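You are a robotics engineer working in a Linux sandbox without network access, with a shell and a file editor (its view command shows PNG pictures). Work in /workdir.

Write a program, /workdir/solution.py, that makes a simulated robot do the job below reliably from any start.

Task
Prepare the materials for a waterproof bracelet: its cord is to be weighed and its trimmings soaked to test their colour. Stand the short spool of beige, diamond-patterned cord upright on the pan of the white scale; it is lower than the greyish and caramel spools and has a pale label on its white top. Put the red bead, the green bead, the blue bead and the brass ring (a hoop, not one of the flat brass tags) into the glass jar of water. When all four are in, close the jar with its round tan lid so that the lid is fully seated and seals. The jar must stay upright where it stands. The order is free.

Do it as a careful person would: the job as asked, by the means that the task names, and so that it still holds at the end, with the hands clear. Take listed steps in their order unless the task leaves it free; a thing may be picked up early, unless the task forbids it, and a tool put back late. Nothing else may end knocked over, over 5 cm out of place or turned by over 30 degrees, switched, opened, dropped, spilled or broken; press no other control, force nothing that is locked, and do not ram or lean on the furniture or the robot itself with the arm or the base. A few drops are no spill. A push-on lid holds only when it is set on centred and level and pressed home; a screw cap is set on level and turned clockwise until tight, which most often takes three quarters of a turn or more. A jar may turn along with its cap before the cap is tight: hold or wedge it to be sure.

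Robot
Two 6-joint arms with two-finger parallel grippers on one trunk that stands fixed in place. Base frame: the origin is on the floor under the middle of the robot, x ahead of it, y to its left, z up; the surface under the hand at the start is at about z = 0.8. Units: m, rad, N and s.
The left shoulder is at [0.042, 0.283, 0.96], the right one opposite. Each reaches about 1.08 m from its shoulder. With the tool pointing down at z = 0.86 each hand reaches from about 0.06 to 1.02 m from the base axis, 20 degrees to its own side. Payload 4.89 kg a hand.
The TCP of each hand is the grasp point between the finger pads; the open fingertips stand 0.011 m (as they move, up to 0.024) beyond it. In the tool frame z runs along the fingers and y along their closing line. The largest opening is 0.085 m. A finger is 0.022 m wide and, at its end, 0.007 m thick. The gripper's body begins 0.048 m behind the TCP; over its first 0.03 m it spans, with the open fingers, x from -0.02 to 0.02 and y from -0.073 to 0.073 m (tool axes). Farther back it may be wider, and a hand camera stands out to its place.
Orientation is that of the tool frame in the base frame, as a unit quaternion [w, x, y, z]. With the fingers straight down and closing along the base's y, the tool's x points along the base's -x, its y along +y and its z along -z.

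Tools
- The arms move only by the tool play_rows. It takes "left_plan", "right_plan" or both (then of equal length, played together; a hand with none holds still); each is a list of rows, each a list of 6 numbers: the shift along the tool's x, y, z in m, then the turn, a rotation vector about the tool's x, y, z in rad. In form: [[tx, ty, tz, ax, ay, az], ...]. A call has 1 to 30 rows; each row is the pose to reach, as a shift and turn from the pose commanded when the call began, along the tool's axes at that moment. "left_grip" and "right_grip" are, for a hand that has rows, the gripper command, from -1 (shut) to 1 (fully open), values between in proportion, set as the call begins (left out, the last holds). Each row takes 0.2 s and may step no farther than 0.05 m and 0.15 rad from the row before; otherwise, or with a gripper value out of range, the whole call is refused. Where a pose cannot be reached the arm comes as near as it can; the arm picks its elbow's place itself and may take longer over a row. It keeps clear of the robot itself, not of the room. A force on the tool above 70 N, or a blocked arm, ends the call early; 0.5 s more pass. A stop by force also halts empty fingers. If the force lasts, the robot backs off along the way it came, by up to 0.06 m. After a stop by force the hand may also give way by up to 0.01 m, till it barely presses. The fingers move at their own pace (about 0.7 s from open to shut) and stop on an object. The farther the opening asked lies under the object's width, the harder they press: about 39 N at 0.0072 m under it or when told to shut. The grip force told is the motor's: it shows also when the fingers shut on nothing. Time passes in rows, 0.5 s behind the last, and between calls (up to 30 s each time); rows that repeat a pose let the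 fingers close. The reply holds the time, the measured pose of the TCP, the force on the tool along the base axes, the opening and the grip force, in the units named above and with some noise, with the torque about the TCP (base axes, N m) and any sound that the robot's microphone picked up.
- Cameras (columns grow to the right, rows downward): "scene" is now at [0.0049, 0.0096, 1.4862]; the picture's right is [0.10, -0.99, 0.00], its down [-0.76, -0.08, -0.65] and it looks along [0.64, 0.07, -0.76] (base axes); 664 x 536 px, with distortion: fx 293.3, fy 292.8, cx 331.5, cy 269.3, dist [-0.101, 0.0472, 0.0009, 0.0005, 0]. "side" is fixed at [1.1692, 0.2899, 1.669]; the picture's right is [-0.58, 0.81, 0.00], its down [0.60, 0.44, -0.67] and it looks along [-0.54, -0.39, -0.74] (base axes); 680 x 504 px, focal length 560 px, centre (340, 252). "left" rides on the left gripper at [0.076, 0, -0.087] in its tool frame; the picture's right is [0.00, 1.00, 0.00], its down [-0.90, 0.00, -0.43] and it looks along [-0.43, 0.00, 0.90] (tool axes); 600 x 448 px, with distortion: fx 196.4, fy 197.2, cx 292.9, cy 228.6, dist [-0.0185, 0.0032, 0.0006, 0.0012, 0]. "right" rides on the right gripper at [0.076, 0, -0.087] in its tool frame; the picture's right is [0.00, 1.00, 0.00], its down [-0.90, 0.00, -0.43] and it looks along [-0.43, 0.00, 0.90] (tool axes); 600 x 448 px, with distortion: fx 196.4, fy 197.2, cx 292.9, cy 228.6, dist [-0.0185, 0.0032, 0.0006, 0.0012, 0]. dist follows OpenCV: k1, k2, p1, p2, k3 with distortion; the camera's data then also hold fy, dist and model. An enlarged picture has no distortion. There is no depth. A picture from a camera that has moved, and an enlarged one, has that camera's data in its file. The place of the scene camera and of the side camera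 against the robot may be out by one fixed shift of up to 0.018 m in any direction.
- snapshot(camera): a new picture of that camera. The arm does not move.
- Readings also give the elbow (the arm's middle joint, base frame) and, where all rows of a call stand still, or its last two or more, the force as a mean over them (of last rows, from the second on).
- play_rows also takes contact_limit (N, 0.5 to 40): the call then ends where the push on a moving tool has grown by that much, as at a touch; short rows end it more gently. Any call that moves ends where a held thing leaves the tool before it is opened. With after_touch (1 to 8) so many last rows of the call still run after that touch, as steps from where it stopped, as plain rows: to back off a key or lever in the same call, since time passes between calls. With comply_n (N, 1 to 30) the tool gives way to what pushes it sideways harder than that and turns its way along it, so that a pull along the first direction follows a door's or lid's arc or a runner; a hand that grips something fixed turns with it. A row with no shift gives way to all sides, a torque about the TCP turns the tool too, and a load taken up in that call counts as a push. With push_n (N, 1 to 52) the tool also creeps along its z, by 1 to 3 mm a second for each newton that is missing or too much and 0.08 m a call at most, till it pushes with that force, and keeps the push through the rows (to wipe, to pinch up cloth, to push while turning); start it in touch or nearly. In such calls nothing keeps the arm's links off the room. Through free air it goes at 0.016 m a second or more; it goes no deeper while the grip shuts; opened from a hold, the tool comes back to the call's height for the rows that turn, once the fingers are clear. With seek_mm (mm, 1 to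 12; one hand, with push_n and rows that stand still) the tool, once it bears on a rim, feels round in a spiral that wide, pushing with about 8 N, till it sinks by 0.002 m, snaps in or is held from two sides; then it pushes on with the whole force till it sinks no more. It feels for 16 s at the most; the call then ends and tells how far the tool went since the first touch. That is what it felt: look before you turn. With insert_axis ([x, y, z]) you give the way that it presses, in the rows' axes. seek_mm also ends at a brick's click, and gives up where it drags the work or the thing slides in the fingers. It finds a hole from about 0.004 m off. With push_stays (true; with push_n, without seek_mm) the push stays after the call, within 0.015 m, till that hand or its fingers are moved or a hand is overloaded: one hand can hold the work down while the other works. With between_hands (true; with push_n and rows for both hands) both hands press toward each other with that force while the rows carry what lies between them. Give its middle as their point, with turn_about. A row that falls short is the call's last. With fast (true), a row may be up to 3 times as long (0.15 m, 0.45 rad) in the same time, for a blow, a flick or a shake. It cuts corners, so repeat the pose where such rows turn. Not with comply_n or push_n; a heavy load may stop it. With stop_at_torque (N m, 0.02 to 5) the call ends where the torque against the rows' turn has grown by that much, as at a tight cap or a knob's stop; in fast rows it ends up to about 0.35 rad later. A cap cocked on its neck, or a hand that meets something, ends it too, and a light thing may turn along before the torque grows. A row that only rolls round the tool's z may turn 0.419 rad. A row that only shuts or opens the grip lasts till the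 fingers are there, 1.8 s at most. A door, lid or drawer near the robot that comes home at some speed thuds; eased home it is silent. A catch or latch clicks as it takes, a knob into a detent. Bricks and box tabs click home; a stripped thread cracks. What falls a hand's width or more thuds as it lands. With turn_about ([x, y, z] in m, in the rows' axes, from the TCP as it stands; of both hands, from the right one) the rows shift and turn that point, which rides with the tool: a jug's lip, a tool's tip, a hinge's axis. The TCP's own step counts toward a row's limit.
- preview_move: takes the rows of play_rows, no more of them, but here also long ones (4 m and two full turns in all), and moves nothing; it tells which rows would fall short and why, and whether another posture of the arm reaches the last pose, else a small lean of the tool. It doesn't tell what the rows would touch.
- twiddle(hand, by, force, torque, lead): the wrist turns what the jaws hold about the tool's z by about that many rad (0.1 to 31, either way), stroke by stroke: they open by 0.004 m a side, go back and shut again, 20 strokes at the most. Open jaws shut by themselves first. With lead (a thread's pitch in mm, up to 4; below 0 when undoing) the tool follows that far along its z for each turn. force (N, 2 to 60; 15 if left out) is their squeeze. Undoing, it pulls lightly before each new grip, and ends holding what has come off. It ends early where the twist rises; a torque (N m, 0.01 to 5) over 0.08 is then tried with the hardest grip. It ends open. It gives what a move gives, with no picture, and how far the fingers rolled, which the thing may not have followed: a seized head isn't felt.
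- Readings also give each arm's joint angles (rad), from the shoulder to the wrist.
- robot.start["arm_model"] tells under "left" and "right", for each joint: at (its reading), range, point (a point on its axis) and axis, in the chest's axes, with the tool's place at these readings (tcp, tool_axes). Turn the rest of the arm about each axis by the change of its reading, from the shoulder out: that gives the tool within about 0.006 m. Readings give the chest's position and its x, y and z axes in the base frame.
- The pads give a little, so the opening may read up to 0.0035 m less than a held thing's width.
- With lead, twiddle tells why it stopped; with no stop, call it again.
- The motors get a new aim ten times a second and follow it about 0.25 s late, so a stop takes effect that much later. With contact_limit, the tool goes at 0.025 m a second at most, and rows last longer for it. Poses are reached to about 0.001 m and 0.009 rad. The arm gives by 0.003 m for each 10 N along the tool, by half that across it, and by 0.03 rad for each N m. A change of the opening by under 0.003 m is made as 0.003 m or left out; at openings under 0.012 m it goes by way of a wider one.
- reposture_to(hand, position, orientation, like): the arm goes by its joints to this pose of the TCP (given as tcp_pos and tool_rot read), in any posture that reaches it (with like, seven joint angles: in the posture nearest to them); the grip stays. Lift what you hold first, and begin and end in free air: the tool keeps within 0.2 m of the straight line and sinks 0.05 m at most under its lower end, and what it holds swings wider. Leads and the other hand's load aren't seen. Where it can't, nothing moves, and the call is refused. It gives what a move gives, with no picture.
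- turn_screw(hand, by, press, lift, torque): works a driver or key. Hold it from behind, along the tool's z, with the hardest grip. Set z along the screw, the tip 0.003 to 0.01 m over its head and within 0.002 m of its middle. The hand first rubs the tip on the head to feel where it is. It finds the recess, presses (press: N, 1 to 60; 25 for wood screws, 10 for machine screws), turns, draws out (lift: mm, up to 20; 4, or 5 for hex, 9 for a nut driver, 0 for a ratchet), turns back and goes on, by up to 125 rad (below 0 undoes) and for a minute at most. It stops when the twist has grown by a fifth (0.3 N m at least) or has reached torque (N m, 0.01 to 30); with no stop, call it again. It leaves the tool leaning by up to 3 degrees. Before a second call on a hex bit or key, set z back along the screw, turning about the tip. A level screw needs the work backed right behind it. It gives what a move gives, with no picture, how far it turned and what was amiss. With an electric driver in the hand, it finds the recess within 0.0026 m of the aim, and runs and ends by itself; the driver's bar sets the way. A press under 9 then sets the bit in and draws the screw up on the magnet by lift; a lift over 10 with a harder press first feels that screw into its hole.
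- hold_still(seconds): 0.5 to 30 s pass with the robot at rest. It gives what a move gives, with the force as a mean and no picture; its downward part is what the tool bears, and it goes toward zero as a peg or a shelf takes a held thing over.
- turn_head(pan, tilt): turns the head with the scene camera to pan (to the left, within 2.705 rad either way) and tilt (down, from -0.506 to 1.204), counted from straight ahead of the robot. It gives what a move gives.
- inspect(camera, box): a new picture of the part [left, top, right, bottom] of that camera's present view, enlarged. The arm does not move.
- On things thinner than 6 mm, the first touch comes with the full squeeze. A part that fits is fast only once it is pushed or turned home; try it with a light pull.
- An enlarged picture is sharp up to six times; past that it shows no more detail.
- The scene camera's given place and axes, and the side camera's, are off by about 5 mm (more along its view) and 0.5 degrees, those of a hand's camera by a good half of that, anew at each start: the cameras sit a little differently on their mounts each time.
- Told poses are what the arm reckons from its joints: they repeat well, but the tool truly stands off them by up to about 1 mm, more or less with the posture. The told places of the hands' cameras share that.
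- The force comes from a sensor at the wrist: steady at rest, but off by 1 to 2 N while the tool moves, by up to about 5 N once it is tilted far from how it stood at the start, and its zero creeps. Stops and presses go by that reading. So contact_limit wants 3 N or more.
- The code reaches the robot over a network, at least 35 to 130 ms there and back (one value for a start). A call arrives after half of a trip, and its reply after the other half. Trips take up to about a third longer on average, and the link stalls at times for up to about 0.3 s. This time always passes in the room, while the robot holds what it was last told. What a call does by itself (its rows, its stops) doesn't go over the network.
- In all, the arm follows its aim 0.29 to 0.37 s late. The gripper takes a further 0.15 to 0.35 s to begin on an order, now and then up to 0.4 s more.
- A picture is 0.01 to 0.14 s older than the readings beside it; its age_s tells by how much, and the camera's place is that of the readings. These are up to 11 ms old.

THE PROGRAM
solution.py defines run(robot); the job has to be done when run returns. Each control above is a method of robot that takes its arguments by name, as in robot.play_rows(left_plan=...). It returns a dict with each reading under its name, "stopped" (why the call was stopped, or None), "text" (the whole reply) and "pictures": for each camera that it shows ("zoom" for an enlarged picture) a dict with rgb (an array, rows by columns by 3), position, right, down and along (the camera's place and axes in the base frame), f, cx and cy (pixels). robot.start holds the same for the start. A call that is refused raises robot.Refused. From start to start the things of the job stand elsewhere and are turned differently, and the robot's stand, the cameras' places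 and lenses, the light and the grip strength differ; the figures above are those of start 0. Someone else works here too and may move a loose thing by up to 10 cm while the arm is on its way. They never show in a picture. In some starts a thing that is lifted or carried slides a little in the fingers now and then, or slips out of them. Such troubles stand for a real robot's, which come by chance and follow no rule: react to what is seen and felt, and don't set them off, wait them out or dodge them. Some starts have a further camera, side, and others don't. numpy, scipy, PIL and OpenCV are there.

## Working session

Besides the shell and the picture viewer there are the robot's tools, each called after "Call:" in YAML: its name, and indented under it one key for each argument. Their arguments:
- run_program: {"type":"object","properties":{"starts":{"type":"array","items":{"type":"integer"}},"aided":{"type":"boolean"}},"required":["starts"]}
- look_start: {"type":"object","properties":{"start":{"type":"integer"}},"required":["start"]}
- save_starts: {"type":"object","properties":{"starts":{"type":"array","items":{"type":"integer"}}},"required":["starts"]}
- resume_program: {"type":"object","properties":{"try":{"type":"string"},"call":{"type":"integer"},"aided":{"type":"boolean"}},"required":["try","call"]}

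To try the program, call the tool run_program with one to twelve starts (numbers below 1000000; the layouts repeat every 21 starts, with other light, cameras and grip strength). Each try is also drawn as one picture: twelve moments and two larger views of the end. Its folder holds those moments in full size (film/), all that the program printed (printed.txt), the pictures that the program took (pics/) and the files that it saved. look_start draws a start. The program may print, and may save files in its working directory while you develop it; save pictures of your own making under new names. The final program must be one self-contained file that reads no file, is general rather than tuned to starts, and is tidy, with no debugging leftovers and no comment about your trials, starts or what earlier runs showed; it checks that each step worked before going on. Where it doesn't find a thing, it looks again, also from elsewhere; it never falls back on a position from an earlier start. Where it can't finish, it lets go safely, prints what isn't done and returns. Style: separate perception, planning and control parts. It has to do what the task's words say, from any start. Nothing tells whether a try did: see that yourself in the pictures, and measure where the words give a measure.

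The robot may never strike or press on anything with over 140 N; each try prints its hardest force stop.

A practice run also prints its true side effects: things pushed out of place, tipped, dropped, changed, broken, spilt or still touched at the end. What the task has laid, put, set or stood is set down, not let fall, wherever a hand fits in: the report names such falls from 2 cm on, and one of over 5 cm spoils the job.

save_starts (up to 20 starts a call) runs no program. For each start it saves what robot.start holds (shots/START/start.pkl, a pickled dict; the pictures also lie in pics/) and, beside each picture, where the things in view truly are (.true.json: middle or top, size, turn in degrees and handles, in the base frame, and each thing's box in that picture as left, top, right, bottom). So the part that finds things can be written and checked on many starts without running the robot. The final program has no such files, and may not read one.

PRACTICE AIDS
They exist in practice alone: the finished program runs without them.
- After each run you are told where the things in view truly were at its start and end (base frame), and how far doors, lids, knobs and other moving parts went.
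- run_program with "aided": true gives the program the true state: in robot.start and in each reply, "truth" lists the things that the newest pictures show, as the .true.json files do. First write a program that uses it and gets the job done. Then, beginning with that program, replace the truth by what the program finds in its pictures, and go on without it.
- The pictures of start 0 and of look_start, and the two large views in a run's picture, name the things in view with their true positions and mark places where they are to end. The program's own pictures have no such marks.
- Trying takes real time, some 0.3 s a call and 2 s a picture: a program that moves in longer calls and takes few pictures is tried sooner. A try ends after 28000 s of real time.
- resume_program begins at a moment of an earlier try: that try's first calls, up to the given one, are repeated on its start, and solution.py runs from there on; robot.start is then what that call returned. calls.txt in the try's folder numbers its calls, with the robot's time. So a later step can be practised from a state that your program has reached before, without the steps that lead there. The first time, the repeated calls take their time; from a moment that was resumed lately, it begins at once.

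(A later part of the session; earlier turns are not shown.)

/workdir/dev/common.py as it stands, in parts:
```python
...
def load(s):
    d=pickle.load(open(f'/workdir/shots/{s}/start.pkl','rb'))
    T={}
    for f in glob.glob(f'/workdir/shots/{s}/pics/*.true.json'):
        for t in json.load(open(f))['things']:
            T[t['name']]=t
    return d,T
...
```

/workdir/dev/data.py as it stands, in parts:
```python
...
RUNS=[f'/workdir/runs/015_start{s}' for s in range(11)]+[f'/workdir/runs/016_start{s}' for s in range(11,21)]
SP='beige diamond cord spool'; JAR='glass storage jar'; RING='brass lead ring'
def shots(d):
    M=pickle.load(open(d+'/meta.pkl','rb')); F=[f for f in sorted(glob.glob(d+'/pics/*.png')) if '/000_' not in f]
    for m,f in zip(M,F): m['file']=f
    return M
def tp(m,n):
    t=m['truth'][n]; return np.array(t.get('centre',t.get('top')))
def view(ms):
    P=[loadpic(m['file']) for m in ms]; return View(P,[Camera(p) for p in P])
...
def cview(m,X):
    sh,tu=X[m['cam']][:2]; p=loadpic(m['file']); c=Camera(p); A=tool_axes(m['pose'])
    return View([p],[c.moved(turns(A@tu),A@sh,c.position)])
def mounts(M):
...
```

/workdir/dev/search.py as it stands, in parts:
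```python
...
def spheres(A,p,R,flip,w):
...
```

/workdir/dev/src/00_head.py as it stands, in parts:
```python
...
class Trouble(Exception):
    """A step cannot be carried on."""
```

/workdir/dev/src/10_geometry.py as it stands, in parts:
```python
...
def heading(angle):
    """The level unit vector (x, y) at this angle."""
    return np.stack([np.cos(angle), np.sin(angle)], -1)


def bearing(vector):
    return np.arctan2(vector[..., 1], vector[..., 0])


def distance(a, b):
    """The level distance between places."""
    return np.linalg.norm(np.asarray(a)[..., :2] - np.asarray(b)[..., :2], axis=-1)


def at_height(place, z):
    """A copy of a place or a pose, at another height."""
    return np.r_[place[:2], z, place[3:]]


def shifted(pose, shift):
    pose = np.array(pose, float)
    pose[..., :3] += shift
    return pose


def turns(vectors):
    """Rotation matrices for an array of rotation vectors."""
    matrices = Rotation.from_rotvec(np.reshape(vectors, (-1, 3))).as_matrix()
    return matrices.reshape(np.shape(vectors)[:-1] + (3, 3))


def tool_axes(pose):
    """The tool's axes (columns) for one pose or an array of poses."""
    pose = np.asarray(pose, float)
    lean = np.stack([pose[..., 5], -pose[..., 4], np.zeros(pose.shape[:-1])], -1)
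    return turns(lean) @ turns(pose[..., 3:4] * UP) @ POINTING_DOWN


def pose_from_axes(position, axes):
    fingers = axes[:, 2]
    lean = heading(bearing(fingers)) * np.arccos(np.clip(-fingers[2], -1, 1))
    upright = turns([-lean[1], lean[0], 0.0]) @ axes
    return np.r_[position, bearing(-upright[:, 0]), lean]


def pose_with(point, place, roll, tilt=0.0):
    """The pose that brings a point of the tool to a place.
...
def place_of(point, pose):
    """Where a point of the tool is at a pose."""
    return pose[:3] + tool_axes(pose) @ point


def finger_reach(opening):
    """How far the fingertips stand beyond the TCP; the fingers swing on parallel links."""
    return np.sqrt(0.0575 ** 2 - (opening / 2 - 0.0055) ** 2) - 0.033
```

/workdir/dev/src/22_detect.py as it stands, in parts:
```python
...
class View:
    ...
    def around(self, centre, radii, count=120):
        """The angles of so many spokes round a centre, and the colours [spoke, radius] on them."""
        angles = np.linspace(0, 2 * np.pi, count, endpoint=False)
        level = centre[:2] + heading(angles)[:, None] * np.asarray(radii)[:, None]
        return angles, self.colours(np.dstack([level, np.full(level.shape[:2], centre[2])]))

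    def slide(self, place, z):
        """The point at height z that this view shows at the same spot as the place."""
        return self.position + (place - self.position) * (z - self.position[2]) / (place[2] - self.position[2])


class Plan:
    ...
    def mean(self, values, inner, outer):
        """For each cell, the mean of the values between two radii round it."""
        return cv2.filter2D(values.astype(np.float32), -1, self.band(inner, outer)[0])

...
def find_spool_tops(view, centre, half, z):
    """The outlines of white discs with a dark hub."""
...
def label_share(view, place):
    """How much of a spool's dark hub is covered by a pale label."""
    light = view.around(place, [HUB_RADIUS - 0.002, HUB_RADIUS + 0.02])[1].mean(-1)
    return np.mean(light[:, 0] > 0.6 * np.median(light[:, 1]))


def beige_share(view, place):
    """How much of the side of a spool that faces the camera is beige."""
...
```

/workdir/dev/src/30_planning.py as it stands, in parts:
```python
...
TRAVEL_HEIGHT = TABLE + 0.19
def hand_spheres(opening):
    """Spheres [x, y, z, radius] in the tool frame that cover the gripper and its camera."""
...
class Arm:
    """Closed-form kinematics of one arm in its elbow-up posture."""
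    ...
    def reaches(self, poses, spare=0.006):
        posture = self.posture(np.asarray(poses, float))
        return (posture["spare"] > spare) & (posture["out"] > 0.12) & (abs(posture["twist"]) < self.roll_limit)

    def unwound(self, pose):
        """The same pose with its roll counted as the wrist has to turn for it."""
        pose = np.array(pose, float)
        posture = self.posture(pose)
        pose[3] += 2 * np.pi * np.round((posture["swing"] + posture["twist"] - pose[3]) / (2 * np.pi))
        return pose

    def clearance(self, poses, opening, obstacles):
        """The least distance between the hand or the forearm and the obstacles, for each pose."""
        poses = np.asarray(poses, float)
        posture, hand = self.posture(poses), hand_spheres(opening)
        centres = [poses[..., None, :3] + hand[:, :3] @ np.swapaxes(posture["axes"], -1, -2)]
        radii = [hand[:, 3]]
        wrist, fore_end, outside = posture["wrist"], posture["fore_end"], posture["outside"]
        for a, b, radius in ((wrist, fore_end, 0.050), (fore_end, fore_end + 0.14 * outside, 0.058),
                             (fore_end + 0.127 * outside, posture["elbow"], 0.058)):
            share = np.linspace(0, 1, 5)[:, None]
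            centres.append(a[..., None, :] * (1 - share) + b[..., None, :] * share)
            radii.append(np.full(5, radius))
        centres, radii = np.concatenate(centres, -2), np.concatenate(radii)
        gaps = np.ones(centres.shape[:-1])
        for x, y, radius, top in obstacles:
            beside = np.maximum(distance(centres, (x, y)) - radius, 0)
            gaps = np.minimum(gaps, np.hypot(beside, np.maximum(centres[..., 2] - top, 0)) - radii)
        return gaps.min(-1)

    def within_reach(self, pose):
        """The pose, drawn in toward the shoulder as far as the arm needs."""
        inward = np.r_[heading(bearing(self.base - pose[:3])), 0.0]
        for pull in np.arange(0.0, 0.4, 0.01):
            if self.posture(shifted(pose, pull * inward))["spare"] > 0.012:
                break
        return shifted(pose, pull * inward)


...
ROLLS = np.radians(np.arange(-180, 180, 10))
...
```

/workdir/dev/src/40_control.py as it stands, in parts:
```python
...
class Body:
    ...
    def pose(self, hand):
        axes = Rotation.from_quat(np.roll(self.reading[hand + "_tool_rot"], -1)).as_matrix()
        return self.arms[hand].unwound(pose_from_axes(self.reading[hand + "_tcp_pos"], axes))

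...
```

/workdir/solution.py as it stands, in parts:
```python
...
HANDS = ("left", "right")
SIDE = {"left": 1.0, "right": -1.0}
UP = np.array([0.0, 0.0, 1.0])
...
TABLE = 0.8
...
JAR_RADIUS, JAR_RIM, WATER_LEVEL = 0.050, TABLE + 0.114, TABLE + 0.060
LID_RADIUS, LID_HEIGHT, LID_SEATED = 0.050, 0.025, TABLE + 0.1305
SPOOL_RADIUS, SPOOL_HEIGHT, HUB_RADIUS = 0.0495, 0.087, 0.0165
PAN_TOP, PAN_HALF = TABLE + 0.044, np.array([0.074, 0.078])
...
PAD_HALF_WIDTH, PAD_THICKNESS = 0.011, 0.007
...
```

```bash
cd /workdir/dev; python3 - <<'E'
import re
p='src/10_geometry.py'; s=open(p).read()
s=s.replace('''def finger_reach(opening):''','''def placed(grip, place, angle):
    """A pose given about a thing's foot, once the thing stands at a place and is turned by an angle."""
    angle = np.asarray(angle, float)[..., None]
    turn = turns(angle * UP)
    position = place + turn @ grip[:3]
    attitude = np.concatenate([grip[3] + angle, turn[..., :2, :2] @ grip[4:]], -1)
    return np.concatenate([position, np.broadcast_to(attitude, position.shape)], -1)


def finger_reach(opening):''')
open(p,'w').write(s)
p='src/30_planning.py'; s=open(p).read()
a=s.index('    def clearance(self'); b=s.index('    def within_reach')
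s=s[:a]+'''    def spheres(self, poses, opening):
        """The centres and the radii of spheres that cover the hand and the forearm at each pose."""
        posture, hand = self.posture(poses), hand_spheres(opening)
        centres = [poses[..., None, :3] + hand[:, :3] @ np.swapaxes(posture["axes"], -1, -2)]
        radii = [hand[:, 3]]
        wrist, fore_end, outside = posture["wrist"], posture["fore_end"], posture["outside"]
        for a, b, radius in ((wrist, fore_end, 0.050), (fore_end, fore_end + 0.14 * outside, 0.058),
                             (fore_end + 0.127 * outside, posture["elbow"], 0.058)):
            share = np.linspace(0, 1, 5)[:, None]
            centres.append(a[..., None, :] * (1 - share) + b[..., None, :] * share)
            radii.append(np.full(5, radius))
        return np.concatenate(centres, -2), np.concatenate(radii)

    def clearance(self, poses, opening, obstacles):
        """The least distance between the arm and the obstacles at each pose; below 0 if out of reach."""
        centres, radii = self.spheres(poses, opening)
        gaps = np.ones(centres.shape[:-1])
        for x, y, radius, top in obstacles:
            beside = np.maximum(distance(centres, (x, y)) - radius, 0)
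            gaps = np.minimum(gaps, np.hypot(beside, np.maximum(centres[..., 2] - top, 0)) - radii)
        return np.where(self.reaches(poses), gaps.min(-1), -1.0)

'''+s[b:]
open(p,'w').write(s)
E
cat > src/32_plans.py <<'E'


def plan_transit(arm, now, goal):
    """Up to the travel height, across, and down to a goal."""
    return [arm.within_reach(at_height(pose, max(pose[2], TRAVEL_HEIGHT))) for pose in (now, goal)] + [goal]


def plan_pick(arm, now, place, opening, obstacles, litter):
    """The pose at which the open fingers stand on the table on both sides of a small thing."""
    for tilts in ((0.0,), (0.2, -0.2), (0.4, -0.4)):
        corners = [([-np.sign(tilt) * PAD_HALF_WIDTH, 0.0, finger_reach(opening)], [np.sign(tilt) * 0.004, 0.0, 0.0])
                   for tilt in tilts]
        poses = np.concatenate([placed(pose_with(*corner, 0.0, tilt), at_height(place, TABLE), ROLLS)
                                for corner, tilt in zip(corners, tilts)])
        room = arm.clearance(poses, opening, obstacles)
        score = (np.minimum(room, 0.015) + np.minimum(arm.clearance(poses, opening, litter), 0.01)
                 - 0.0005 * abs(poses[:, 3] - now[3]))
        if room.max() > 0.003:
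            return arm.unwound(poses[np.argmax(np.where(room > 0.003, score, -1))])
    raise Trouble("there is no room for the fingers")


def plan_release(arm, now, jar, opening, obstacles):
    """The pose that holds a small thing as deep in the jar's mouth as the fingers fit."""
    wall = [(*(jar[:2] + (JAR_RADIUS - 0.0015) * heading(angle)), 0.003, JAR_RIM) for angle in ROLLS]
    for depth, tilt in itertools.product((0.04, 0.035, 0.025, 0.015), (0.0, 0.2, -0.2, 0.4, -0.4, 0.6, -0.6)):
        grip = pose_with([0.0, 0.0, finger_reach(opening) - depth / np.cos(tilt)], np.zeros(3), 0.0, tilt)
        poses = placed(grip, at_height(jar, JAR_RIM), ROLLS)
        poses = poses[(arm.clearance(poses, opening, wall + obstacles) > 0.003) & arm.reaches(shifted(poses, 0.05 * UP))]
        if len(poses):
            return arm.unwound(poses[np.argmin(abs(poses[:, 3] - now[3]))])
    raise Trouble("the jar is out of reach")


# The spool is wider than the jaws open: it is pinched with one finger in its bore and the other
# outside its upper flange.  The inner finger holds only on the wall between two notches.

PINCH_OPENING, PINCH_WIDTH, PINCH_DEPTH, PINCH_BANK = 0.052, 0.0418, 0.0035, 0.12

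Carry = collections.namedtuple("Carry", "hand grip route angles")


def pinch_grip(tilt, finger):
    """The pose about the spool's foot for a hand that heads along x with this finger (1 or -1) in the bore."""
    corner = np.array([-PAD_HALF_WIDTH, finger * (PINCH_OPENING + PAD_THICKNESS) / 2, finger_reach(PINCH_OPENING)])
    axes = turns([-PINCH_BANK * finger, 0.0, 0.0]) @ tool_axes([0.0, 0.0, 0.0, np.pi, tilt, 0.0])
    return pose_from_axes((HUB_HEIGHT - PINCH_DEPTH) * UP - axes @ corner, axes)


def plan_routes(start, goal, obstacles, count=12):
    """Ways with one bend for the spool's foot, as low as the things under it allow; the best first."""
    across = np.r_[heading(bearing(goal - start) + np.pi / 2), 0.0]
    bends = np.array([start + along * (goal - start) + aside * across
                      for along in (0.2, 0.35, 0.5, 0.7) for aside in np.arange(-0.2, 0.201, 0.01)])[:, None]
    share = np.linspace(0, 1, 21)[:, None]
    routes = np.concatenate([start + share * (bends - start), bends + share[1:] * (goal - bends)], 1)
    heights, crowding = np.full(routes.shape[:2], TABLE + 0.03), 0.0
    for x, y, radius, top in obstacles:
        gaps = distance(routes, (x, y)) - radius - SPOOL_RADIUS
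        margin = min(0.009, max(0.002, gaps[0, 0] - 0.001))
        heights = np.where(gaps < margin, np.maximum(heights, top + 0.012), heights)
        crowding = crowding + (top > PAN_TOP + 0.02) * np.clip(0.025 - gaps.min(1), 0, 0.025)
    routes[..., 2] = ndimage.maximum_filter1d(heights, 3, axis=1)
    cost = (distance(routes[:, 1:], routes[:, :-1]) * (routes[:, 1:, 2] - TABLE)).sum(1) + routes[..., 2].max(1)
    return routes[np.argsort(cost + 0.3 * crowding)[:count]]


def plan_pinches(arm, spool, notch, obstacles):
    """The grips and headings with which an arm can pinch the spool, the surest first."""
    pinches = []
    for tilt, finger, off in itertools.product((0.7, 0.78), (1, -1), (0.0, 0.1, -0.1, 0.2, -0.2)):
        grip = pinch_grip(tilt, finger)
        angles = notch + np.radians(np.arange(30, 360, 60)) + off - finger * np.pi / 2
        poses = placed(grip, spool, angles)
        room = arm.clearance(poses, PINCH_OPENING, obstacles)
        pinches += [(abs(off) - 10 * min(gap, 0.015), grip, angle)
                    for angle, gap, free in zip(angles, room, arm.reaches(shifted(poses, 0.04 * UP)))
                    if gap > 0.004 and free]
    return [pinch[1:] for pinch in sorted(pinches, key=lambda pinch: pinch[0])]


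def plan_carry(arms, spool, notch, goals, obstacles):
    """How to pinch the spool and bring it to the first of the goals that an arm can bring it to."""
    pinches = [(hand, *pinch) for hand in sorted(HANDS, key=lambda hand: distance(spool, arms[hand].base))
               for pinch in plan_pinches(arms[hand], spool, notch, obstacles)]
    swings = np.array(sorted(np.radians(np.arange(-120, 121, 10)), key=abs))
    for goal in goals:
        routes = plan_routes(spool, goal, obstacles)
        for hand, grip, angle in pinches:
            arm = arms[hand]
            ends = swings[arm.reaches(placed(grip, goal + 0.04 * UP, angle + swings))]
            for route in routes if len(ends) else ():
                angles = angle + ends[:, None] * np.linspace(0, 1, len(route))
                for way in angles[arm.reaches(placed(grip, route, angles)).all(1)][:3]:
                    if arm.clearance(placed(grip, route, way), PINCH_OPENING, obstacles).min() > 0.004:
                        return Carry(hand, grip, route, way)
    return None


# The lid too is wider than the jaws open: the open fingers of each hand form a V, and the two
# hands cradle the lid between them.

CRADLE_OPENING, CRADLE_HEIGHT, CRADLE_GAP = 0.05, 0.0185, 0.012
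LID_CARRY_HEIGHT = JAR_RIM + 0.03


class Cradle(collections.namedtuple("Cradle", "tilt splay")):
    """Both hands' hold on the lid: how far they tilt, and how far each is swung toward the robot."""

    def poses(self, lid, angle, gap=0.0):
        """Each hand's pose for the lid's foot at a place, with a gap between the fingers and the lid."""
        corner = np.array([PAD_HALF_WIDTH, 0.0, finger_reach(CRADLE_OPENING)])
        away = np.sqrt(LID_RADIUS ** 2 - CRADLE_OPENING ** 2 / 4) + gap
        grip = pose_with(corner, [-away, 0.0, CRADLE_HEIGHT], np.pi, self.tilt)
        return {hand: placed(grip, lid, angle - SIDE[hand] * (np.pi / 2 - self.splay)) for hand in HANDS}

    def room(self, arms, lid, angles, gap, obstacles):
        """The least distance of the two arms from the obstacles and from each other."""
        poses = self.poses(lid, angles, gap)
        (left, left_radii), (right, right_radii) = (arms[hand].spheres(poses[hand], CRADLE_OPENING) for hand in HANDS)
        apart = np.linalg.norm(left[:, :, None] - right[:, None], axis=-1) - left_radii[:, None] - right_radii
        return np.min([apart.min((1, 2))] + [arms[hand].clearance(poses[hand], CRADLE_OPENING, obstacles)
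                                             for hand in HANDS], axis=0)


def plan_cradle(arms, lid, jar, obstacles):
    """The cradle, the lid's route at its carrying height and the angles along it."""
    angles = np.radians(np.arange(-80, 81, 10))
    seat = at_height(jar, TABLE + LID_RISE)
    route = np.linspace(at_height(lid, LID_CARRY_HEIGHT), at_height(jar, LID_CARRY_HEIGHT), 13)
    beside = obstacles + ([(*jar[:2], JAR_RADIUS, JAR_RIM)] if lid[2] < seat[2] - 0.01 else [])
    for least, splay, tilt in itertools.product((0.01, 0.004), (0.0, 0.1, 0.2), (0.61, 0.7, 0.78, 0.55)):
        cradle = Cradle(tilt, splay)
        firsts = angles[np.minimum(*(cradle.room(arms, lid, angles, gap, beside) for gap in (0, CRADLE_GAP))) > least]
        lasts = angles[np.minimum(*(cradle.room(arms, seat, angles, gap, obstacles) for gap in (0, CRADLE_GAP))) > least]
        pairs = sorted(itertools.product(firsts, lasts), key=lambda pair: 3 * abs(pair[0] - pair[1]) + abs(sum(pair)))
        for first, last in pairs[:20]:
            way = np.linspace(first, last, len(route))
            if cradle.room(arms, route, way, 0.0, obstacles).min() > least:
                return cradle, route, way
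    raise Trouble("the two hands cannot bring the lid to the jar")
E
cat > ev_plan.py <<'E'
from data import *
rng=np.random.default_rng(0)
def world(s):
    d,T=load(s)
    g=lambda n:np.array(T[n].get('centre',T[n].get('top')))
    pan=g('scale pan'); off=pan[:2]-[.878,-.325]
    sp=[(.778,.168,.047,.92),(.797,.313,.055,.92),(.993,.216,.052,.92),(1.065,.048,.051,.92),(1.115,.157,.05,.92),(.9,.34,.06,.92)]
    sc=[(.845+x,-.325+y,.058,.846) for x in(-.075,0,.075) for y in(-.043,.043)]
    fix=[(x+off[0],y+off[1],r,t) for x,y,r,t in sp+sc]
    P={n:at_height(g(n),.8) for n in(SP,JAR,RING,'red bead','green bead','blue bead')}
    P['lid']=np.r_[pan[:2]+[-.278,.095],.8]; P['pan']=pan
    return {h:Arm(h,d) for h in HANDS},P,fix,np.radians(T[SP]['yaw'])
def jitter(p,r,obs):
    for _ in range(1000):
        q=p+np.r_[heading(rng.uniform(0,7))*rng.uniform(.03,.1),0]
        if all(distance(q,o[:2])>r+o[2]+.01 for o in obs): return q
    return p
if __name__=='__main__':
  for s in range(21):
    arms,P,fix,yaw=world(s); jar=(*P[JAR][:2],.05,.914); lid=(*P['lid'][:2],.05,.825)
    goals=[P['pan']]+[P['pan']+np.r_[.015*heading(bearing(a.base-P['pan'])),0] for a in arms.values()]
    t=time.time(); c=plan_carry(arms,P[SP],yaw,goals,fix+[jar,lid]); t=time.time()-t
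    o=f'{s:2d} '+('NONE' if c is None else f"{c.hand[0]} tilt {np.hypot(*c.grip[4:]):.2f} az {np.degrees(c.angles[[0,-1]]).round()} zmax {c.route[:,2].max():.3f} bend {c.route[20,:2].round(2)} off {distance(c.route[-1],P['pan']):.3f}")+f' {t:.1f}s'
    t=time.time()
    try: cr,ro,w=plan_cradle(arms,P['lid'],P[JAR],fix); o+=f' | lid {cr} {np.degrees(w[[0,-1]]).round()}'
    except Trouble as e: o+=' | lid NONE'
    o+=f' {time.time()-t:.1f}s |'
    for n in(RING,'red bead','green bead','blue bead'):
        h=min(HANDS,key=lambda h:distance(P[n],arms[h].base)); w=.0294 if n==RING else .02
        try:
            p=plan_pick(arms[h],np.zeros(6),P[n],w+.013,fix+[jar,lid],[]); r=plan_release(arms[h],p,P[JAR],w+.006,fix)
            o+=f' {h[0]}{np.hypot(*p[4:]):.1f}/{np.hypot(*r[4:]):.1f}@{(JAR_RIM-place_of([0,0,finger_reach(w+.006)],r)[2])*1e3:.0f}'
        except Trouble as e: o+=f' {e}'
    print(o)
E
python3 ev_plan.py
```

```text
 0 r tilt 0.71 az [  0. -20.] zmax 0.858 bend [ 0.92 -0.13] off 0.000 0.0s | lid Cradle(tilt=0.61, splay=0.0) [0. 0.] 0.0s | r0.0/0.0@35 l0.0/0.2@35 l0.0/0.2@35 r0.0/0.0@35
 1 r tilt 0.71 az [339. 339.] zmax 0.858 bend [ 0.66 -0.02] off 0.000 0.0s | lid Cradle(tilt=0.61, splay=0.0) [0. 0.] 0.0s | r0.0/0.0@35 l0.0/0.2@35 l0.0/0.2@35 r0.0/0.0@35
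 2 r tilt 0.71 az [98. 98.] zmax 0.858 bend [ 0.89 -0.12] off 0.000 0.0s | lid Cradle(tilt=0.61, splay=0.0) [-50. -50.] 0.0s | l0.0/0.0@35 l0.0/0.0@35 l0.0/0.0@35 l0.0/0.0@35
 3 r tilt 0.71 az [99. 99.] zmax 0.858 bend [ 0.86 -0.16] off 0.000 0.0s | lid Cradle(tilt=0.61, splay=0.0) [0. 0.] 0.0s | r0.0/0.0@35 l0.0/0.0@35 l0.0/0.0@35 l0.0/0.0@35
 4 r tilt 0.71 az [87. 87.] zmax 0.858 bend [ 0.94 -0.19] off 0.000 0.0s | lid Cradle(tilt=0.61, splay=0.0) [0. 0.] 0.0s | r0.0/0.0@35 l0.0/0.4@25 l0.0/0.4@25 l0.0/0.4@25
 5 l tilt 0.71 az [0. 0.] zmax 0.858 bend [ 0.84 -0.08] off 0.000 0.0s | lid Cradle(tilt=0.61, splay=0.0) [80. 80.] 0.0s | l0.0/0.0@35 l0.0/0.0@35 l0.0/0.0@35 r0.0/0.0@35
 6 l tilt 0.71 az [38. 18.] zmax 0.858 bend [ 0.85 -0.04] off 0.000 0.0s | lid Cradle(tilt=0.61, splay=0.0) [0. 0.] 0.0s | l0.0/0.0@35 l0.0/0.0@35 l0.0/0.0@35 l0.0/0.0@35
 7 l tilt 0.71 az [19. -1.] zmax 0.858 bend [ 0.9  -0.03] off 0.000 0.0s | lid Cradle(tilt=0.61, splay=0.0) [0. 0.] 0.0s | r0.0/0.0@35 l0.0/0.0@35 l0.0/0.0@35 l0.0/0.0@35
 8 l tilt 0.71 az [43. 23.] zmax 0.858 bend [0.86 0.04] off 0.000 0.0s | lid Cradle(tilt=0.61, splay=0.0) [80. 80.] 0.0s | l0.0/0.0@35 l0.0/0.0@35 l0.0/0.0@35 l0.0/0.0@35
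 9 l tilt 0.71 az [99. 19.] zmax 0.858 bend [0.85 0.06] off 0.000 0.0s | lid Cradle(tilt=0.61, splay=0.0) [0. 0.] 0.0s | r0.0/0.0@35 l0.0/0.0@35 l0.0/0.0@35 l0.0/0.0@35
10 l tilt 0.71 az [-54. -54.] zmax 0.858 bend [ 0.79 -0.09] off 0.000 0.0s | lid Cradle(tilt=0.61, splay=0.0) [0. 0.] 0.0s | r0.0/0.0@35 r0.0/0.0@35 l0.0/0.0@35 l0.0/0.0@35
11 l tilt 0.71 az [99. 19.] zmax 0.858 bend [0.85 0.06] off 0.000 0.0s | lid Cradle(tilt=0.61, splay=0.0) [0. 0.] 0.0s | r0.0/0.0@35 l0.0/0.0@35 l0.0/0.0@35 r0.0/0.0@35
12 l tilt 0.71 az [279. 299.] zmax 0.926 bend [1.03 0.03] off 0.000 0.0s | lid Cradle(tilt=0.61, splay=0.0) [-10. -10.] 0.0s | l0.0/0.0@35 l0.0/0.0@35 l0.4/0.0@35 l0.0/0.0@35
13 r tilt 0.71 az [39. 39.] zmax 0.858 bend [ 0.96 -0.11] off 0.000 0.0s | lid Cradle(tilt=0.61, splay=0.0) [0. 0.] 0.0s | r0.0/0.0@35 l0.0/0.2@35 l0.0/0.2@35 l0.0/0.2@35
14 r tilt 0.71 az [74. 74.] zmax 0.858 bend [ 0.83 -0.21] off 0.000 0.0s | lid Cradle(tilt=0.61, splay=0.0) [70. 70.] 0.0s | r0.0/0.0@35 l0.0/0.0@35 l0.0/0.0@35 l0.0/0.0@35
15 r tilt 0.71 az [70. 70.] zmax 0.858 bend [ 0.85 -0.14] off 0.000 0.0s | lid Cradle(tilt=0.61, splay=0.0) [0. 0.] 0.0s | r0.0/0.0@35 l0.0/0.0@35 l0.0/0.0@35 r0.0/0.0@35
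16 l tilt 0.71 az [270. 290.] zmax 0.858 bend [ 0.97 -0.09] off 0.000 0.0s | lid Cradle(tilt=0.61, splay=0.0) [0. 0.] 0.0s | l0.0/0.2@35 l0.0/0.2@35 l0.0/0.2@35 l0.0/0.2@35
17 r tilt 0.71 az [48. 48.] zmax 0.858 bend [ 0.93 -0.18] off 0.000 0.0s | lid Cradle(tilt=0.61, splay=0.0) [0. 0.] 0.0s | r0.0/0.0@35 l0.0/0.2@35 l0.0/0.2@35 r0.0/0.0@35
18 r tilt 0.71 az [72. 72.] zmax 0.858 bend [ 0.84 -0.18] off 0.000 0.0s | lid Cradle(tilt=0.61, splay=0.0) [0. 0.] 0.0s | r0.0/0.0@35 r0.0/0.0@35 r0.0/0.0@35 r0.0/0.0@35
19 r tilt 0.71 az [39. 39.] zmax 0.858 bend [ 0.9  -0.04] off 0.000 0.0s | lid Cradle(tilt=0.61, splay=0.0) [30. 30.] 0.0s | r0.0/0.0@35 l0.0/0.0@35 l0.0/0.0@35 l0.0/0.0@35
20 r tilt 0.71 az [82. 82.] zmax 0.858 bend [ 0.91 -0.08] off 0.000 0.0s | lid Cradle(tilt=0.61, splay=0.0) [0. 0.] 0.0s | r0.0/0.0@35 l0.0/0.0@35 l0.0/0.0@35 l0.0/0.0@35
```

```bash
cd /workdir/dev; python3 - <<'E'
p='src/32_plans.py'; s=open(p).read()
a=s.index('    for goal in goals:'); b=s.index('    return None\n\n\n# The lid too')
s=s[:a]+'''    for goal in goals:
        ends = [swings[arms[hand].reaches(placed(grip, goal + 0.04 * UP, angle + swings))] for hand, grip, angle in pinches]
        for route in plan_routes(spool, goal, obstacles):
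            for (hand, grip, angle), turning in zip(pinches, ends):
                ways = angle + turning[:, None] * np.linspace(0, 1, len(route))
                for way in ways[arms[hand].reaches(placed(grip, route, ways)).all(1)][:3]:
                    if arms[hand].clearance(placed(grip, route, way), PINCH_OPENING, obstacles).min() > 0.004:
                        return Carry(hand, grip, route, way)
'''+s[b:]
open(p,'w').write(s)
E
cat > ev_plan2.py <<'E'
from ev_plan import *
for s in range(21):
    arms,P,fix,yaw=world(s); jar=(*P[JAR][:2],.05,.914); lid=(*P['lid'][:2],.05,.825)
    goals=[P['pan']]+[P['pan']+np.r_[.015*heading(bearing(a.base-P['pan'])),0] for a in arms.values()]
    o=f'{s:2d} '; tm=0
    for k in range(8):
        sp=P[SP] if k<3 else jitter(P[SP],.049,fix+[jar])
        t=time.time(); c=plan_carry(arms,sp,yaw if k==0 else rng.uniform(0,7),goals,fix+[jar,lid]); tm=max(tm,time.time()-t)
        o+=f' NONE{sp[:2].round(2)}' if c is None else f" {c.hand[0]}{c.route[:,2].max()*1e3-800:.0f}"
    o+=f' {tm:.1f}s |'; tm=0
    for k in range(10):
        l=jitter(P['lid'],.05,fix+[jar]); t=time.time()
        try: cr,ro,w=plan_cradle(arms,l,P[JAR],fix); o+=f' {np.degrees(w[0]):.0f}'+('' if w[0]==w[-1] else f'>{np.degrees(w[-1]):.0f}')+('' if cr==(.61,0) else '*')
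        except Trouble as e: o+=f' NONE({distance(l,P[JAR]):.3f})'
        tm=max(tm,time.time()-t)
    try: cr,ro,w=plan_cradle(arms,at_height(P[JAR],.914),P[JAR],fix)
    except Trouble: o+=' NOREGRIP'
    o+=f' {tm:.1f}s |'
    for n in(RING,'red bead','green bead','blue bead'):
      for k in range(5):
        q=jitter(P[n],.015,fix+[jar,lid])
        h=min(HANDS,key=lambda h:distance(q,arms[h].base)); w=.0294 if n==RING else .02
        try:
            p=plan_pick(arms[h],np.zeros(6),q,w+.013,fix+[jar,lid],[]); r=plan_release(arms[h],p,P[JAR],w+.006,fix)
            if np.hypot(*p[4:])>0.01: o+=f' {n[:2]}{np.hypot(*p[4:]):.1f}'
        except Trouble as e: o+=f' {n[:2]}NONE{q[:2].round(2)}'
    print(o)
E
python3 ev_plan2.py
```

```text
 0  r58 r58 r58 r58 r58 r58 r58 r58 0.1s | 0 0 0 0 0 0 -10 0 0 -10* 0.1s | re0.2 re0.2 re0.2
 1  r58 r58 r58 r58 r58 r58 r126 r58 0.0s | 0 0 0 0 -10 0 0 0 0 -10 0.0s | gr0.2 gr0.2
 2  r58 r58 r58 r58 r58 r58 r58 r58 0.0s | -30 -40 70 -40 70 -20 -40 -30 70 -50 0.0s | gr0.2
 3  r58 r58 r58 r58 r58 r58 r58 r58 0.0s | 0 0 0 0 0 0 0 0 0 0 0.0s | re0.4
 4  r58 r58 r58 r58 r58 r58 r58 r58 0.0s | 0 0* 0 0 0* 0 0 0 0 0 0.1s |
 5  l58 l58 l58 l58 l58 l58 l58 l58 0.0s | 0 0 0 30 0 10 0 0 NONE(0.134) NONE(0.143) 0.4s | gr0.2 gr0.2
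 6  l58 l58 l58 l58 l58 l58 l58 l58 0.1s | -30 0 0 0 0 0 0 0 10 0 0.0s |
 7  l58 l58 l58 l58 l58 l58 l58 l58 0.0s | 0 0 0 0 0 0 0 0* 0 0 0.1s |
 8  l58 l58 l58 l58 l58 l58 l58 l58 0.1s | NONE(0.143) NONE(0.184) NONE(0.149) NONE(0.123) NONE(0.149) 30 NONE(0.194) NONE(0.125) 10 30 0.4s |
 9  l58 l58 l58 l58 l58 l58 l58 l58 0.1s | 0 0 0 0 0 0 0 0 0 0 0.0s |
10  l58 l58 l58 l58 l58 l58 l58 l58 0.1s | 0 0 0 0 -20 0 -10 0 -20 0 0.0s | bl0.2 bl0.2
11  l58 l58 l58 l58 l58 l58 l58 l58 0.1s | -30 -30 0 0 -40 0 30 0 20 -50>-40 0.0s | gr0.2 gr0.2 gr0.2 bl0.2
12  l58 l58 l58 l126 l58 l58 l126 l126 0.2s | -10 -10 -10 -20>-10 -10 -10 -10 -10 -10 -10 0.0s | re0.4 gr0.4
13  r58 r58 r58 r58 r58 r58 r58 r58 0.1s | 0 0 0 -10 0 0 0 0 -10* 0 0.2s |
14  r58 r58 r58 r58 r58 r58 r58 r58 0.1s | -50 30 30 NONE(0.171) 70 -20* -60 NONE(0.171) 10 -60>-50* 0.4s | br0.4
15  r58 r58 r58 r58 r58 r58 r58 r58 0.1s | 0 0 0 10* 0 10* 10* 30 0 0 0.4s |
16  r58 r58 r58 l58 l58 l58 l58 l58 0.1s | 0 0 0 0 0 0 -20* 0 0 0 0.1s | bl0.2
17  r58 r58 r58 r58 r58 r58 r58 r58 0.0s | 10* 10* 0 0 0 0 0 10 20 0 0.4s | re0.4 gr0.2
18  r58 r58 r58 r58 r58 r58 r58 r58 0.1s | 0 -30 0 0 -10 -10 -10 -10 -20 0 0.0s | re0.2 re0.2 bl0.2 bl0.4 bl0.2
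19  r58 r58 r58 r58 r58 r58 r58 r58 0.1s | NONE(0.173) 20 NONE(0.142) 20 NONE(0.170) 10 20 NONE(0.137) 10 NONE(0.161) 0.7s | br0.2
20  r58 r58 r58 r58 r58 r58 r58 r58 0.1s | 0 0 0 0 0 0* 0 0 0* 0 0.2s |
```

```bash
cd /workdir/dev; sed -i 's/angles = np.radians(np.arange(-80, 81, 10))/angles = np.radians(np.arange(-130, 131, 5))/' src/32_plans.py; cat > ev_plan3.py <<'E'
from ev_plan import *
for s in (2,5,8,11,14,18,19):
    arms,P,fix,yaw=world(s); jar=(*P[JAR][:2],.05,.914); lid=(*P['lid'][:2],.05,.825)
    o=f'{s:2d} '; tm=0
    for k in range(20):
        l=P['lid'] if k==0 else jitter(P['lid'],.05,fix+[jar]); t=time.time()
        try: cr,ro,w=plan_cradle(arms,l,P[JAR],fix); o+=f' {np.degrees(w[0]):.0f}'+('' if w[0]==w[-1] else f'>{np.degrees(w[-1]):.0f}')+('' if cr==(.61,0) else '*')
        except Trouble as e: o+=f' NONE({distance(l,P[JAR]):.3f},{np.degrees(bearing(P[JAR]-l)):.0f})'
        tm=max(tm,time.time()-t)
    print(o,f'{tm:.1f}')
arms,P,fix,yaw=world(8); jar=(*P[JAR][:2],.05,.914)
A=np.radians(np.arange(-130,131,10)); cr=Cradle(.61,0)
for h in HANDS:
    p=cr.poses(P['lid'],A,0)[h]; print(h,np.round(arms[h].clearance(p,.05,fix+[jar])*1e3).astype(int)); print(np.degrees(arms[h].posture(p)['twist']).round())
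print(np.round(cr.room(arms,P['lid'],A,0,[])*1e3))
E
python3 ev_plan3.py
```

```text
 2  -50 -45 -35 -45 65 -35 -35 -35 -30 -30 -45 -20 -25 -35 65 65 -25 65 -50 -20 0.1
 5  75 25* NONE(0.154,82) 25 0 40 20 20 25 0 0 5 0 -60>-55 15* 0 0 10 15 30 1.0
 8  75 5 -50 75 80 NONE(0.184,91) NONE(0.121,90) NONE(0.142,90) 30 NONE(0.133,95) 20 15 NONE(0.143,92) 5 10 -50* NONE(0.117,92) NONE(0.137,90) 25 0 1.0
11  0 0 20 0 0 0 0 45 0 0 0 35 0 -35 -35 0 0 0 -25 0 0.0
14  70 -45 -55 -60 70 90 -35 10 0 NONE(0.181,99) 10 -40 70 25 -50* -20 NONE(0.174,96) NONE(0.169,95) 35 70 1.1
18  0 -5 0 0 -10 -25 0 -10 -45 0 -10 0 10 -10 0 -20 0 0 0 -5 0.1
19  30 -25 0 10 0 NONE(0.180,86) 5 20 NONE(0.166,87) 5 -20 75 0 5 40 0 NONE(0.173,87) 0 105>80 0 1.9
left [-1000 -1000 -1000 -1000    14    11    -3   -16   -17   -27   -30   -30
   -30   -30   -29   -20   -16    -6 -1000 -1000    47    61    72    82
    92   101   108]
[  -1.    5.   11.   18.   25.   32.   40.   49.   58.   68.   79.   91.
  104.  117.  129.  142.  154.  166.  177. -171. -160. -148. -136. -123.
 -111.  -98.  -86.]
right [   14    31    47    61    72 -1000 -1000   101   109   114   103    88
    72    56    41    27    17    12    12    16    17    17    14    11
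    -3   -16   -17]
[ 106.  119.  132.  145.  158.  171. -176. -163. -149. -136. -122. -108.
  -95.  -83.  -72.  -62.  -53.  -44.  -37.  -29.  -23.  -16.  -10.   -4.
    2.    8.   14.]
[-1000. -1000. -1000. -1000.    65. -1000. -1000.    65.    65.    65.
    65.    65.    65.    65.    65.    65.    65.    65. -1000. -1000.
    65.    65.    65.    65.    65.    65.    65.]
```

```bash
cd /workdir/dev; cat > ev_obs3.py <<'E'
from data import *
NOM=dict(pink=(.778,.168),white=(.797,.313),red=(.993,.216),car=(1.065,.048),o1=(1.115,.157),o=(.9,.335))
for d in RUNS:
    M=shots(d); X=mounts(M); ms=[m for m in M if m['label']=='tile']; m=ms[-1]
    off=tp(m,'scale pan')[:2]-[.878,-.325]; sp=tp(m,SP)
    v=view(ms); C=find_spool_tops(v,np.array([.7,0]),np.array([.45,.6]),0.913)
    b=min(C,key=lambda c:distance(v.slide(c.middle,.885),sp)); sh=sp[:2]-v.slide(b.middle,.885)[:2]
    def split(C,sh,b):
        near=lambda c:min(distance(c.middle[:2]+sh-off,p) for p in NOM.values())<.03
        return [f'{c.share:.2f}' for c in C if near(c)],[f'{c.share:.2f}/{c.radius*1e3:.0f}@{np.round(c.middle[:2]+sh-off,2)}' for c in C if not near(c) and c is not b and c.middle[0]+sh[0]-off[0]<1.03]
    o=split(C,sh,b)
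    m=[m for m in M if m['label']=='spools'][0]; v=cview(m,X); C=find_spool_tops(v,sp,0.3,0.913); b=min(C,key=lambda c:distance(v.slide(c.middle,.885),sp))
    o2=split(C,0,b)
    m=[m for m in M if m['label']=='spool'][0]; v=cview(m,X); c=find_spool_tops(v,sp,0.07,0.885)[0]
    print(d[-7:],*o[0],o[1],'|',*o2[0],o2[1],f'| be {beige_share(v,c.middle):.2f} lab {label_share(v,c.middle):.2f} sh {c.share:.2f} r {c.radius*1e3:.1f}')
E
python3 ev_obs3.py
```

```text
Traceback (most recent call last):
  File "/workdir/dev/ev_obs3.py", line 13, in <module>
    o2=split(C,0,b)
  File "/workdir/dev/ev_obs3.py", line 10, in split
    return [f'{c.share:.2f}' for c in C if near(c)],[f'{c.share:.2f}/{c.radius*1e3:.0f}@{np.round(c.middle[:2]+sh-off,2)}' for c in C if not near(c) and c is not b and c.middle[0]+sh[0]-off[0]<1.03]
                                                                                                                                                                                    ~~^^^
TypeError: 'int' object is not subscriptable
```

```bash
cd /workdir/dev; sed -i 's/o2=split(C,0,b)/o2=split(C,np.zeros(2),b)/' ev_obs3.py; python3 ev_obs3.py
```

```text
_start0 0.33 0.48 0.57 0.93 0.58 0.56 ['0.67/47@[1.01 0.32]'] | 0.80 0.83 0.66 [] | be 0.00 lab 0.52 sh 1.00 r 49.3
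_start1 0.49 0.56 0.68 0.66 0.93 0.73 ['0.67/47@[1.02 0.32]', '0.42/45@[0.71 0.3 ]'] | 0.88 0.78 0.91 0.67 ['0.57/46@[0.94 0.33]'] | be 0.00 lab 0.56 sh 1.00 r 49.1
_start2 0.41 0.47 0.53 0.93 0.70 0.78 ['0.57/45@[1.   0.31]'] | 0.86 0.82 0.65 ['0.57/47@[0.94 0.33]', '0.41/50@[0.86 0.28]'] | be 0.00 lab 0.55 sh 1.00 r 49.0
_start3 0.61 0.43 0.67 0.52 0.93 0.79 ['0.53/46@[1.01 0.32]'] | 0.97 0.89 0.82 0.73 ['0.62/46@[0.94 0.32]'] | be 0.00 lab 0.57 sh 1.00 r 49.0
_start4 0.49 0.57 0.90 0.70 0.42 ['0.57/45@[1.   0.32]'] | 0.75 0.58 0.71 0.81 ['0.62/47@[0.93 0.33]', '0.52/47@[ 0.96 -0.07]'] | be 0.00 lab 0.57 sh 1.00 r 49.0
_start5 0.46 0.48 0.65 0.70 0.90 0.78 ['0.58/45@[1.01 0.32]', '0.42/47@[0.59 0.26]'] | 0.88 0.88 0.77 0.81 0.71 [] | be 0.00 lab 0.53 sh 1.00 r 49.3
_start6 0.57 0.46 0.57 0.97 0.79 0.62 ['0.60/47@[1.01 0.32]'] | 0.96 0.76 0.82 0.64 0.65 ['0.40/49@[0.87 0.25]'] | be 0.00 lab 0.56 sh 1.00 r 49.0
_start7 0.38 0.59 0.88 0.45 0.67 0.50 ['0.57/46@[1.01 0.31]'] | 0.82 0.82 0.58 [] | be 0.00 lab 0.50 sh 1.00 r 49.4
_start8 0.55 0.59 0.53 0.88 0.67 0.53 ['0.56/47@[1.01 0.32]'] | 0.97 0.76 0.92 0.80 0.67 ['0.62/47@[0.94 0.32]'] | be 0.00 lab 0.56 sh 0.98 r 49.1
_start9 0.45 0.53 0.64 0.89 0.68 0.78 ['0.62/45@[1.01 0.31]', '0.49/47@[ 0.87 -0.13]'] | 0.97 0.80 0.94 0.78 0.53 ['0.63/46@[0.94 0.33]'] | be 0.00 lab 0.55 sh 1.00 r 49.0
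start10 0.62 0.93 0.54 0.57 0.65 0.88 ['0.56/46@[1.01 0.32]'] | 0.82 0.83 0.69 0.91 0.51 ['0.59/47@[0.94 0.32]'] | be 0.00 lab 0.58 sh 1.00 r 48.8
start11 0.50 0.93 0.57 0.50 0.66 0.80 ['0.60/46@[1.01 0.31]'] | 0.93 0.74 0.78 0.78 0.56 ['0.65/47@[0.94 0.33]'] | be 0.00 lab 0.55 sh 1.00 r 49.0
start12 0.58 0.62 0.88 0.70 0.50 ['0.60/47@[1.01 0.31]'] | 0.83 0.78 0.87 0.56 0.75 [] | be 0.00 lab 0.56 sh 1.00 r 48.7
start13 0.53 0.98 0.44 0.73 0.52 0.68 ['0.57/46@[1.01 0.32]', '0.57/46@[ 0.86 -0.12]'] | 0.82 0.78 0.81 ['0.64/47@[0.94 0.33]', '0.26/52@[0.86 0.29]'] | be 0.00 lab 0.56 sh 1.00 r 49.0
start14 0.48 0.72 0.56 0.40 0.93 0.62 ['0.81/46@[1.01 0.32]', '0.43/43@[0.73 0.3 ]'] | 0.88 0.79 0.74 0.72 0.76 [] | be 0.00 lab 0.55 sh 1.00 r 49.2
start15 0.57 0.45 0.62 0.65 0.93 0.71 ['0.62/47@[1.01 0.32]', '0.45/46@[0.72 0.31]'] | 0.91 0.88 0.84 0.74 0.68 ['0.55/47@[0.94 0.32]'] | be 0.00 lab 0.52 sh 1.00 r 49.3
start16 0.41 0.46 0.48 0.95 0.54 0.68 ['0.58/47@[1.01 0.32]'] | 0.83 0.81 0.62 0.80 0.48 ['0.49/47@[0.94 0.32]'] | be 0.00 lab 0.57 sh 1.00 r 49.3
start17 0.56 0.66 0.88 0.66 0.62 ['0.68/47@[1.01 0.32]'] | 0.71 0.82 0.58 ['0.43/55@[0.92 0.21]'] | be 0.00 lab 0.51 sh 1.00 r 49.3
start18 0.65 0.57 0.64 0.42 0.96 0.64 ['0.54/46@[1.01 0.32]'] | 0.81 0.82 0.63 ['0.59/45@[ 0.99 -0.07]', '0.42/45@[0.81 0.25]'] | be 0.00 lab 0.50 sh 1.00 r 49.3
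start19 0.47 0.64 0.48 0.95 0.68 0.64 ['0.65/46@[1.01 0.32]', '0.38/47@[0.71 0.3 ]'] | 0.74 0.74 0.82 0.62 0.68 ['0.74/47@[0.94 0.33]', '0.50/46@[ 0.98 -0.06]'] | be 0.00 lab 0.56 sh 1.00 r 49.0
start20 0.49 0.61 0.83 0.42 0.70 ['0.59/48@[1.01 0.32]'] | 0.84 0.68 0.67 [] | be 0.00 lab 0.57 sh 1.00 r 49.0
```

```bash
cd /workdir/dev; cat > ev_obs4.py <<'E'
from data import *
NOM=dict(pink=(.778,.168),white=(.797,.313),red=(.993,.216),car=(1.065,.048),o1=(1.115,.157),o=(.9,.335),o2=(1.01,.32),o3=(.94,.33))
def feat(v,c):
    L=v.around(c.middle,np.r_[0,0.004,0.008,0.012,0.028,0.034,0.04],24)[1].mean(-1)
    fl=np.median(L[:,4:]); return np.mean(L[:,:3]<.55*fl), fl, np.mean(L[:,4:]>.8*fl)
T=[];F=[]
for d in RUNS:
    M=shots(d); X=mounts(M); ms=[m for m in M if m['label']=='tile']; m=ms[-1]
    off=tp(m,'scale pan')[:2]-[.878,-.325]; sp=tp(m,SP)
    for k,v in enumerate((view(ms),cview([m for m in M if m['label']=='spools'][0],X))):
        C=find_spool_tops(v,*((sp,.3) if k else (np.array([.7,0]),np.array([.45,.6]))),0.913)
        b=min(C,key=lambda c:distance(v.slide(c.middle,.885),sp)); sh=sp[:2]-v.slide(b.middle,.885)[:2]
        for c in C:
            p=c.middle[:2]+sh-off
            if c is b or p[0]>1.09: continue
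            n=min(NOM,key=lambda n:distance(p,NOM[n]))
            (T if distance(p,NOM[n])<.03 else F).append((k,n,d[-7:],p.round(2),*feat(v,c)))
for k in(0,1):
    for n in NOM:
        a=np.array([t[4:] for t in T if t[0]==k and t[1]==n])
        if len(a): print(k,n,len(a),a.min(0).round(2),a.max(0).round(2))
for f in F: print(f[0],f[2],f[3],np.round(f[4:],2))
E
python3 ev_obs4.py
```

```text
0 pink 21 [0.9  1.01 1.  ] [1.   1.16 1.  ]
0 white 21 [1.   1.04 1.  ] [1.   1.28 1.  ]
0 red 21 [0.88 1.07 1.  ] [1.  1.3 1. ]
0 car 21 [0.83 0.97 1.  ] [1.   1.24 1.  ]
0 o 21 [0.76 1.07 1.  ] [0.85 1.34 1.  ]
0 o2 21 [0.68 1.07 1.  ] [0.76 1.38 1.  ]
1 pink 20 [0.54 0.61 0.54] [1.   1.41 1.  ]
1 white 13 [1.   1.13 0.67] [1.   1.56 1.  ]
1 red 15 [1.   1.19 0.83] [1.   1.54 1.  ]
1 car 19 [1.   1.17 0.9 ] [1.   1.36 1.  ]
1 o2 1 [0.79 1.3  1.  ] [0.79 1.3  1.  ]
1 o3 12 [0.72 1.17 0.79] [0.82 1.32 1.  ]
0 _start0 [1.06 0.47] [1.   1.21 1.  ]
0 _start1 [1.06 0.47] [1.   1.25 1.  ]
0 _start1 [0.71 0.3 ] [0.   0.52 0.81]
1 _start1 [1.04 0.31] [0.75 1.33 1.  ]
0 _start2 [1.05 0.46] [1.   1.16 1.  ]
1 _start2 [0.86 0.28] [0.44 0.97 0.76]
0 _start3 [1.05 0.47] [1.   1.19 1.  ]
1 _start3 [1.04 0.31] [0.78 1.36 1.  ]
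0 _start4 [1.04 0.47] [1.   1.28 1.  ]
1 _start4 [ 0.96 -0.07] [0.   0.8  0.85]
0 _start5 [1.05 0.47] [1.   1.23 1.  ]
0 _start5 [0.59 0.26] [0.   0.75 0.82]
1 _start5 [1.04 0.3 ] [0.75 1.35 0.96]
0 _start6 [1.05 0.48] [1.   1.28 1.  ]
1 _start6 [0.87 0.26] [0.   1.04 0.69]
0 _start7 [1.05 0.47] [1.   1.23 1.  ]
0 _start8 [1.05 0.47] [1.   1.28 1.  ]
0 _start9 [1.05 0.46] [1.  1.3 1. ]
0 _start9 [ 0.87 -0.13] [0.11 0.72 0.61]
1 _start9 [1.04 0.31] [0.78 1.22 0.75]
0 start10 [1.05 0.47] [1.   1.27 1.  ]
0 start11 [1.05 0.47] [1.   1.37 1.  ]
1 start12 [1.04 0.31] [0.82 1.63 1.  ]
0 start13 [1.05 0.47] [1.   1.18 1.  ]
0 start13 [ 0.86 -0.12] [0.1  0.62 0.69]
1 start13 [0.86 0.29] [0.   0.77 0.83]
0 start14 [1.06 0.47] [1.   1.18 1.  ]
0 start14 [0.73 0.3 ] [0.03 0.59 0.71]
1 start14 [1.04 0.3 ] [0.75 1.23 1.  ]
0 start15 [1.05 0.47] [1.   1.33 1.  ]
0 start15 [0.72 0.31] [0.08 0.76 0.57]
1 start15 [1.04 0.3 ] [0.76 1.39 1.  ]
0 start16 [1.05 0.47] [1.   1.07 1.  ]
0 start17 [1.06 0.48] [1.   1.21 1.  ]
1 start17 [0.92 0.21] [0.19 0.94 0.81]
0 start18 [1.05 0.47] [1.   1.26 1.  ]
1 start18 [ 0.99 -0.07] [0.   0.75 0.83]
1 start18 [0.81 0.25] [0.11 1.13 0.82]
0 start19 [1.05 0.47] [1.   1.21 1.  ]
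0 start19 [0.71 0.3 ] [0.   0.46 0.82]
1 start19 [ 0.98 -0.06] [0.   0.83 0.86]
0 start20 [1.06 0.48] [1.   1.27 1.  ]
```

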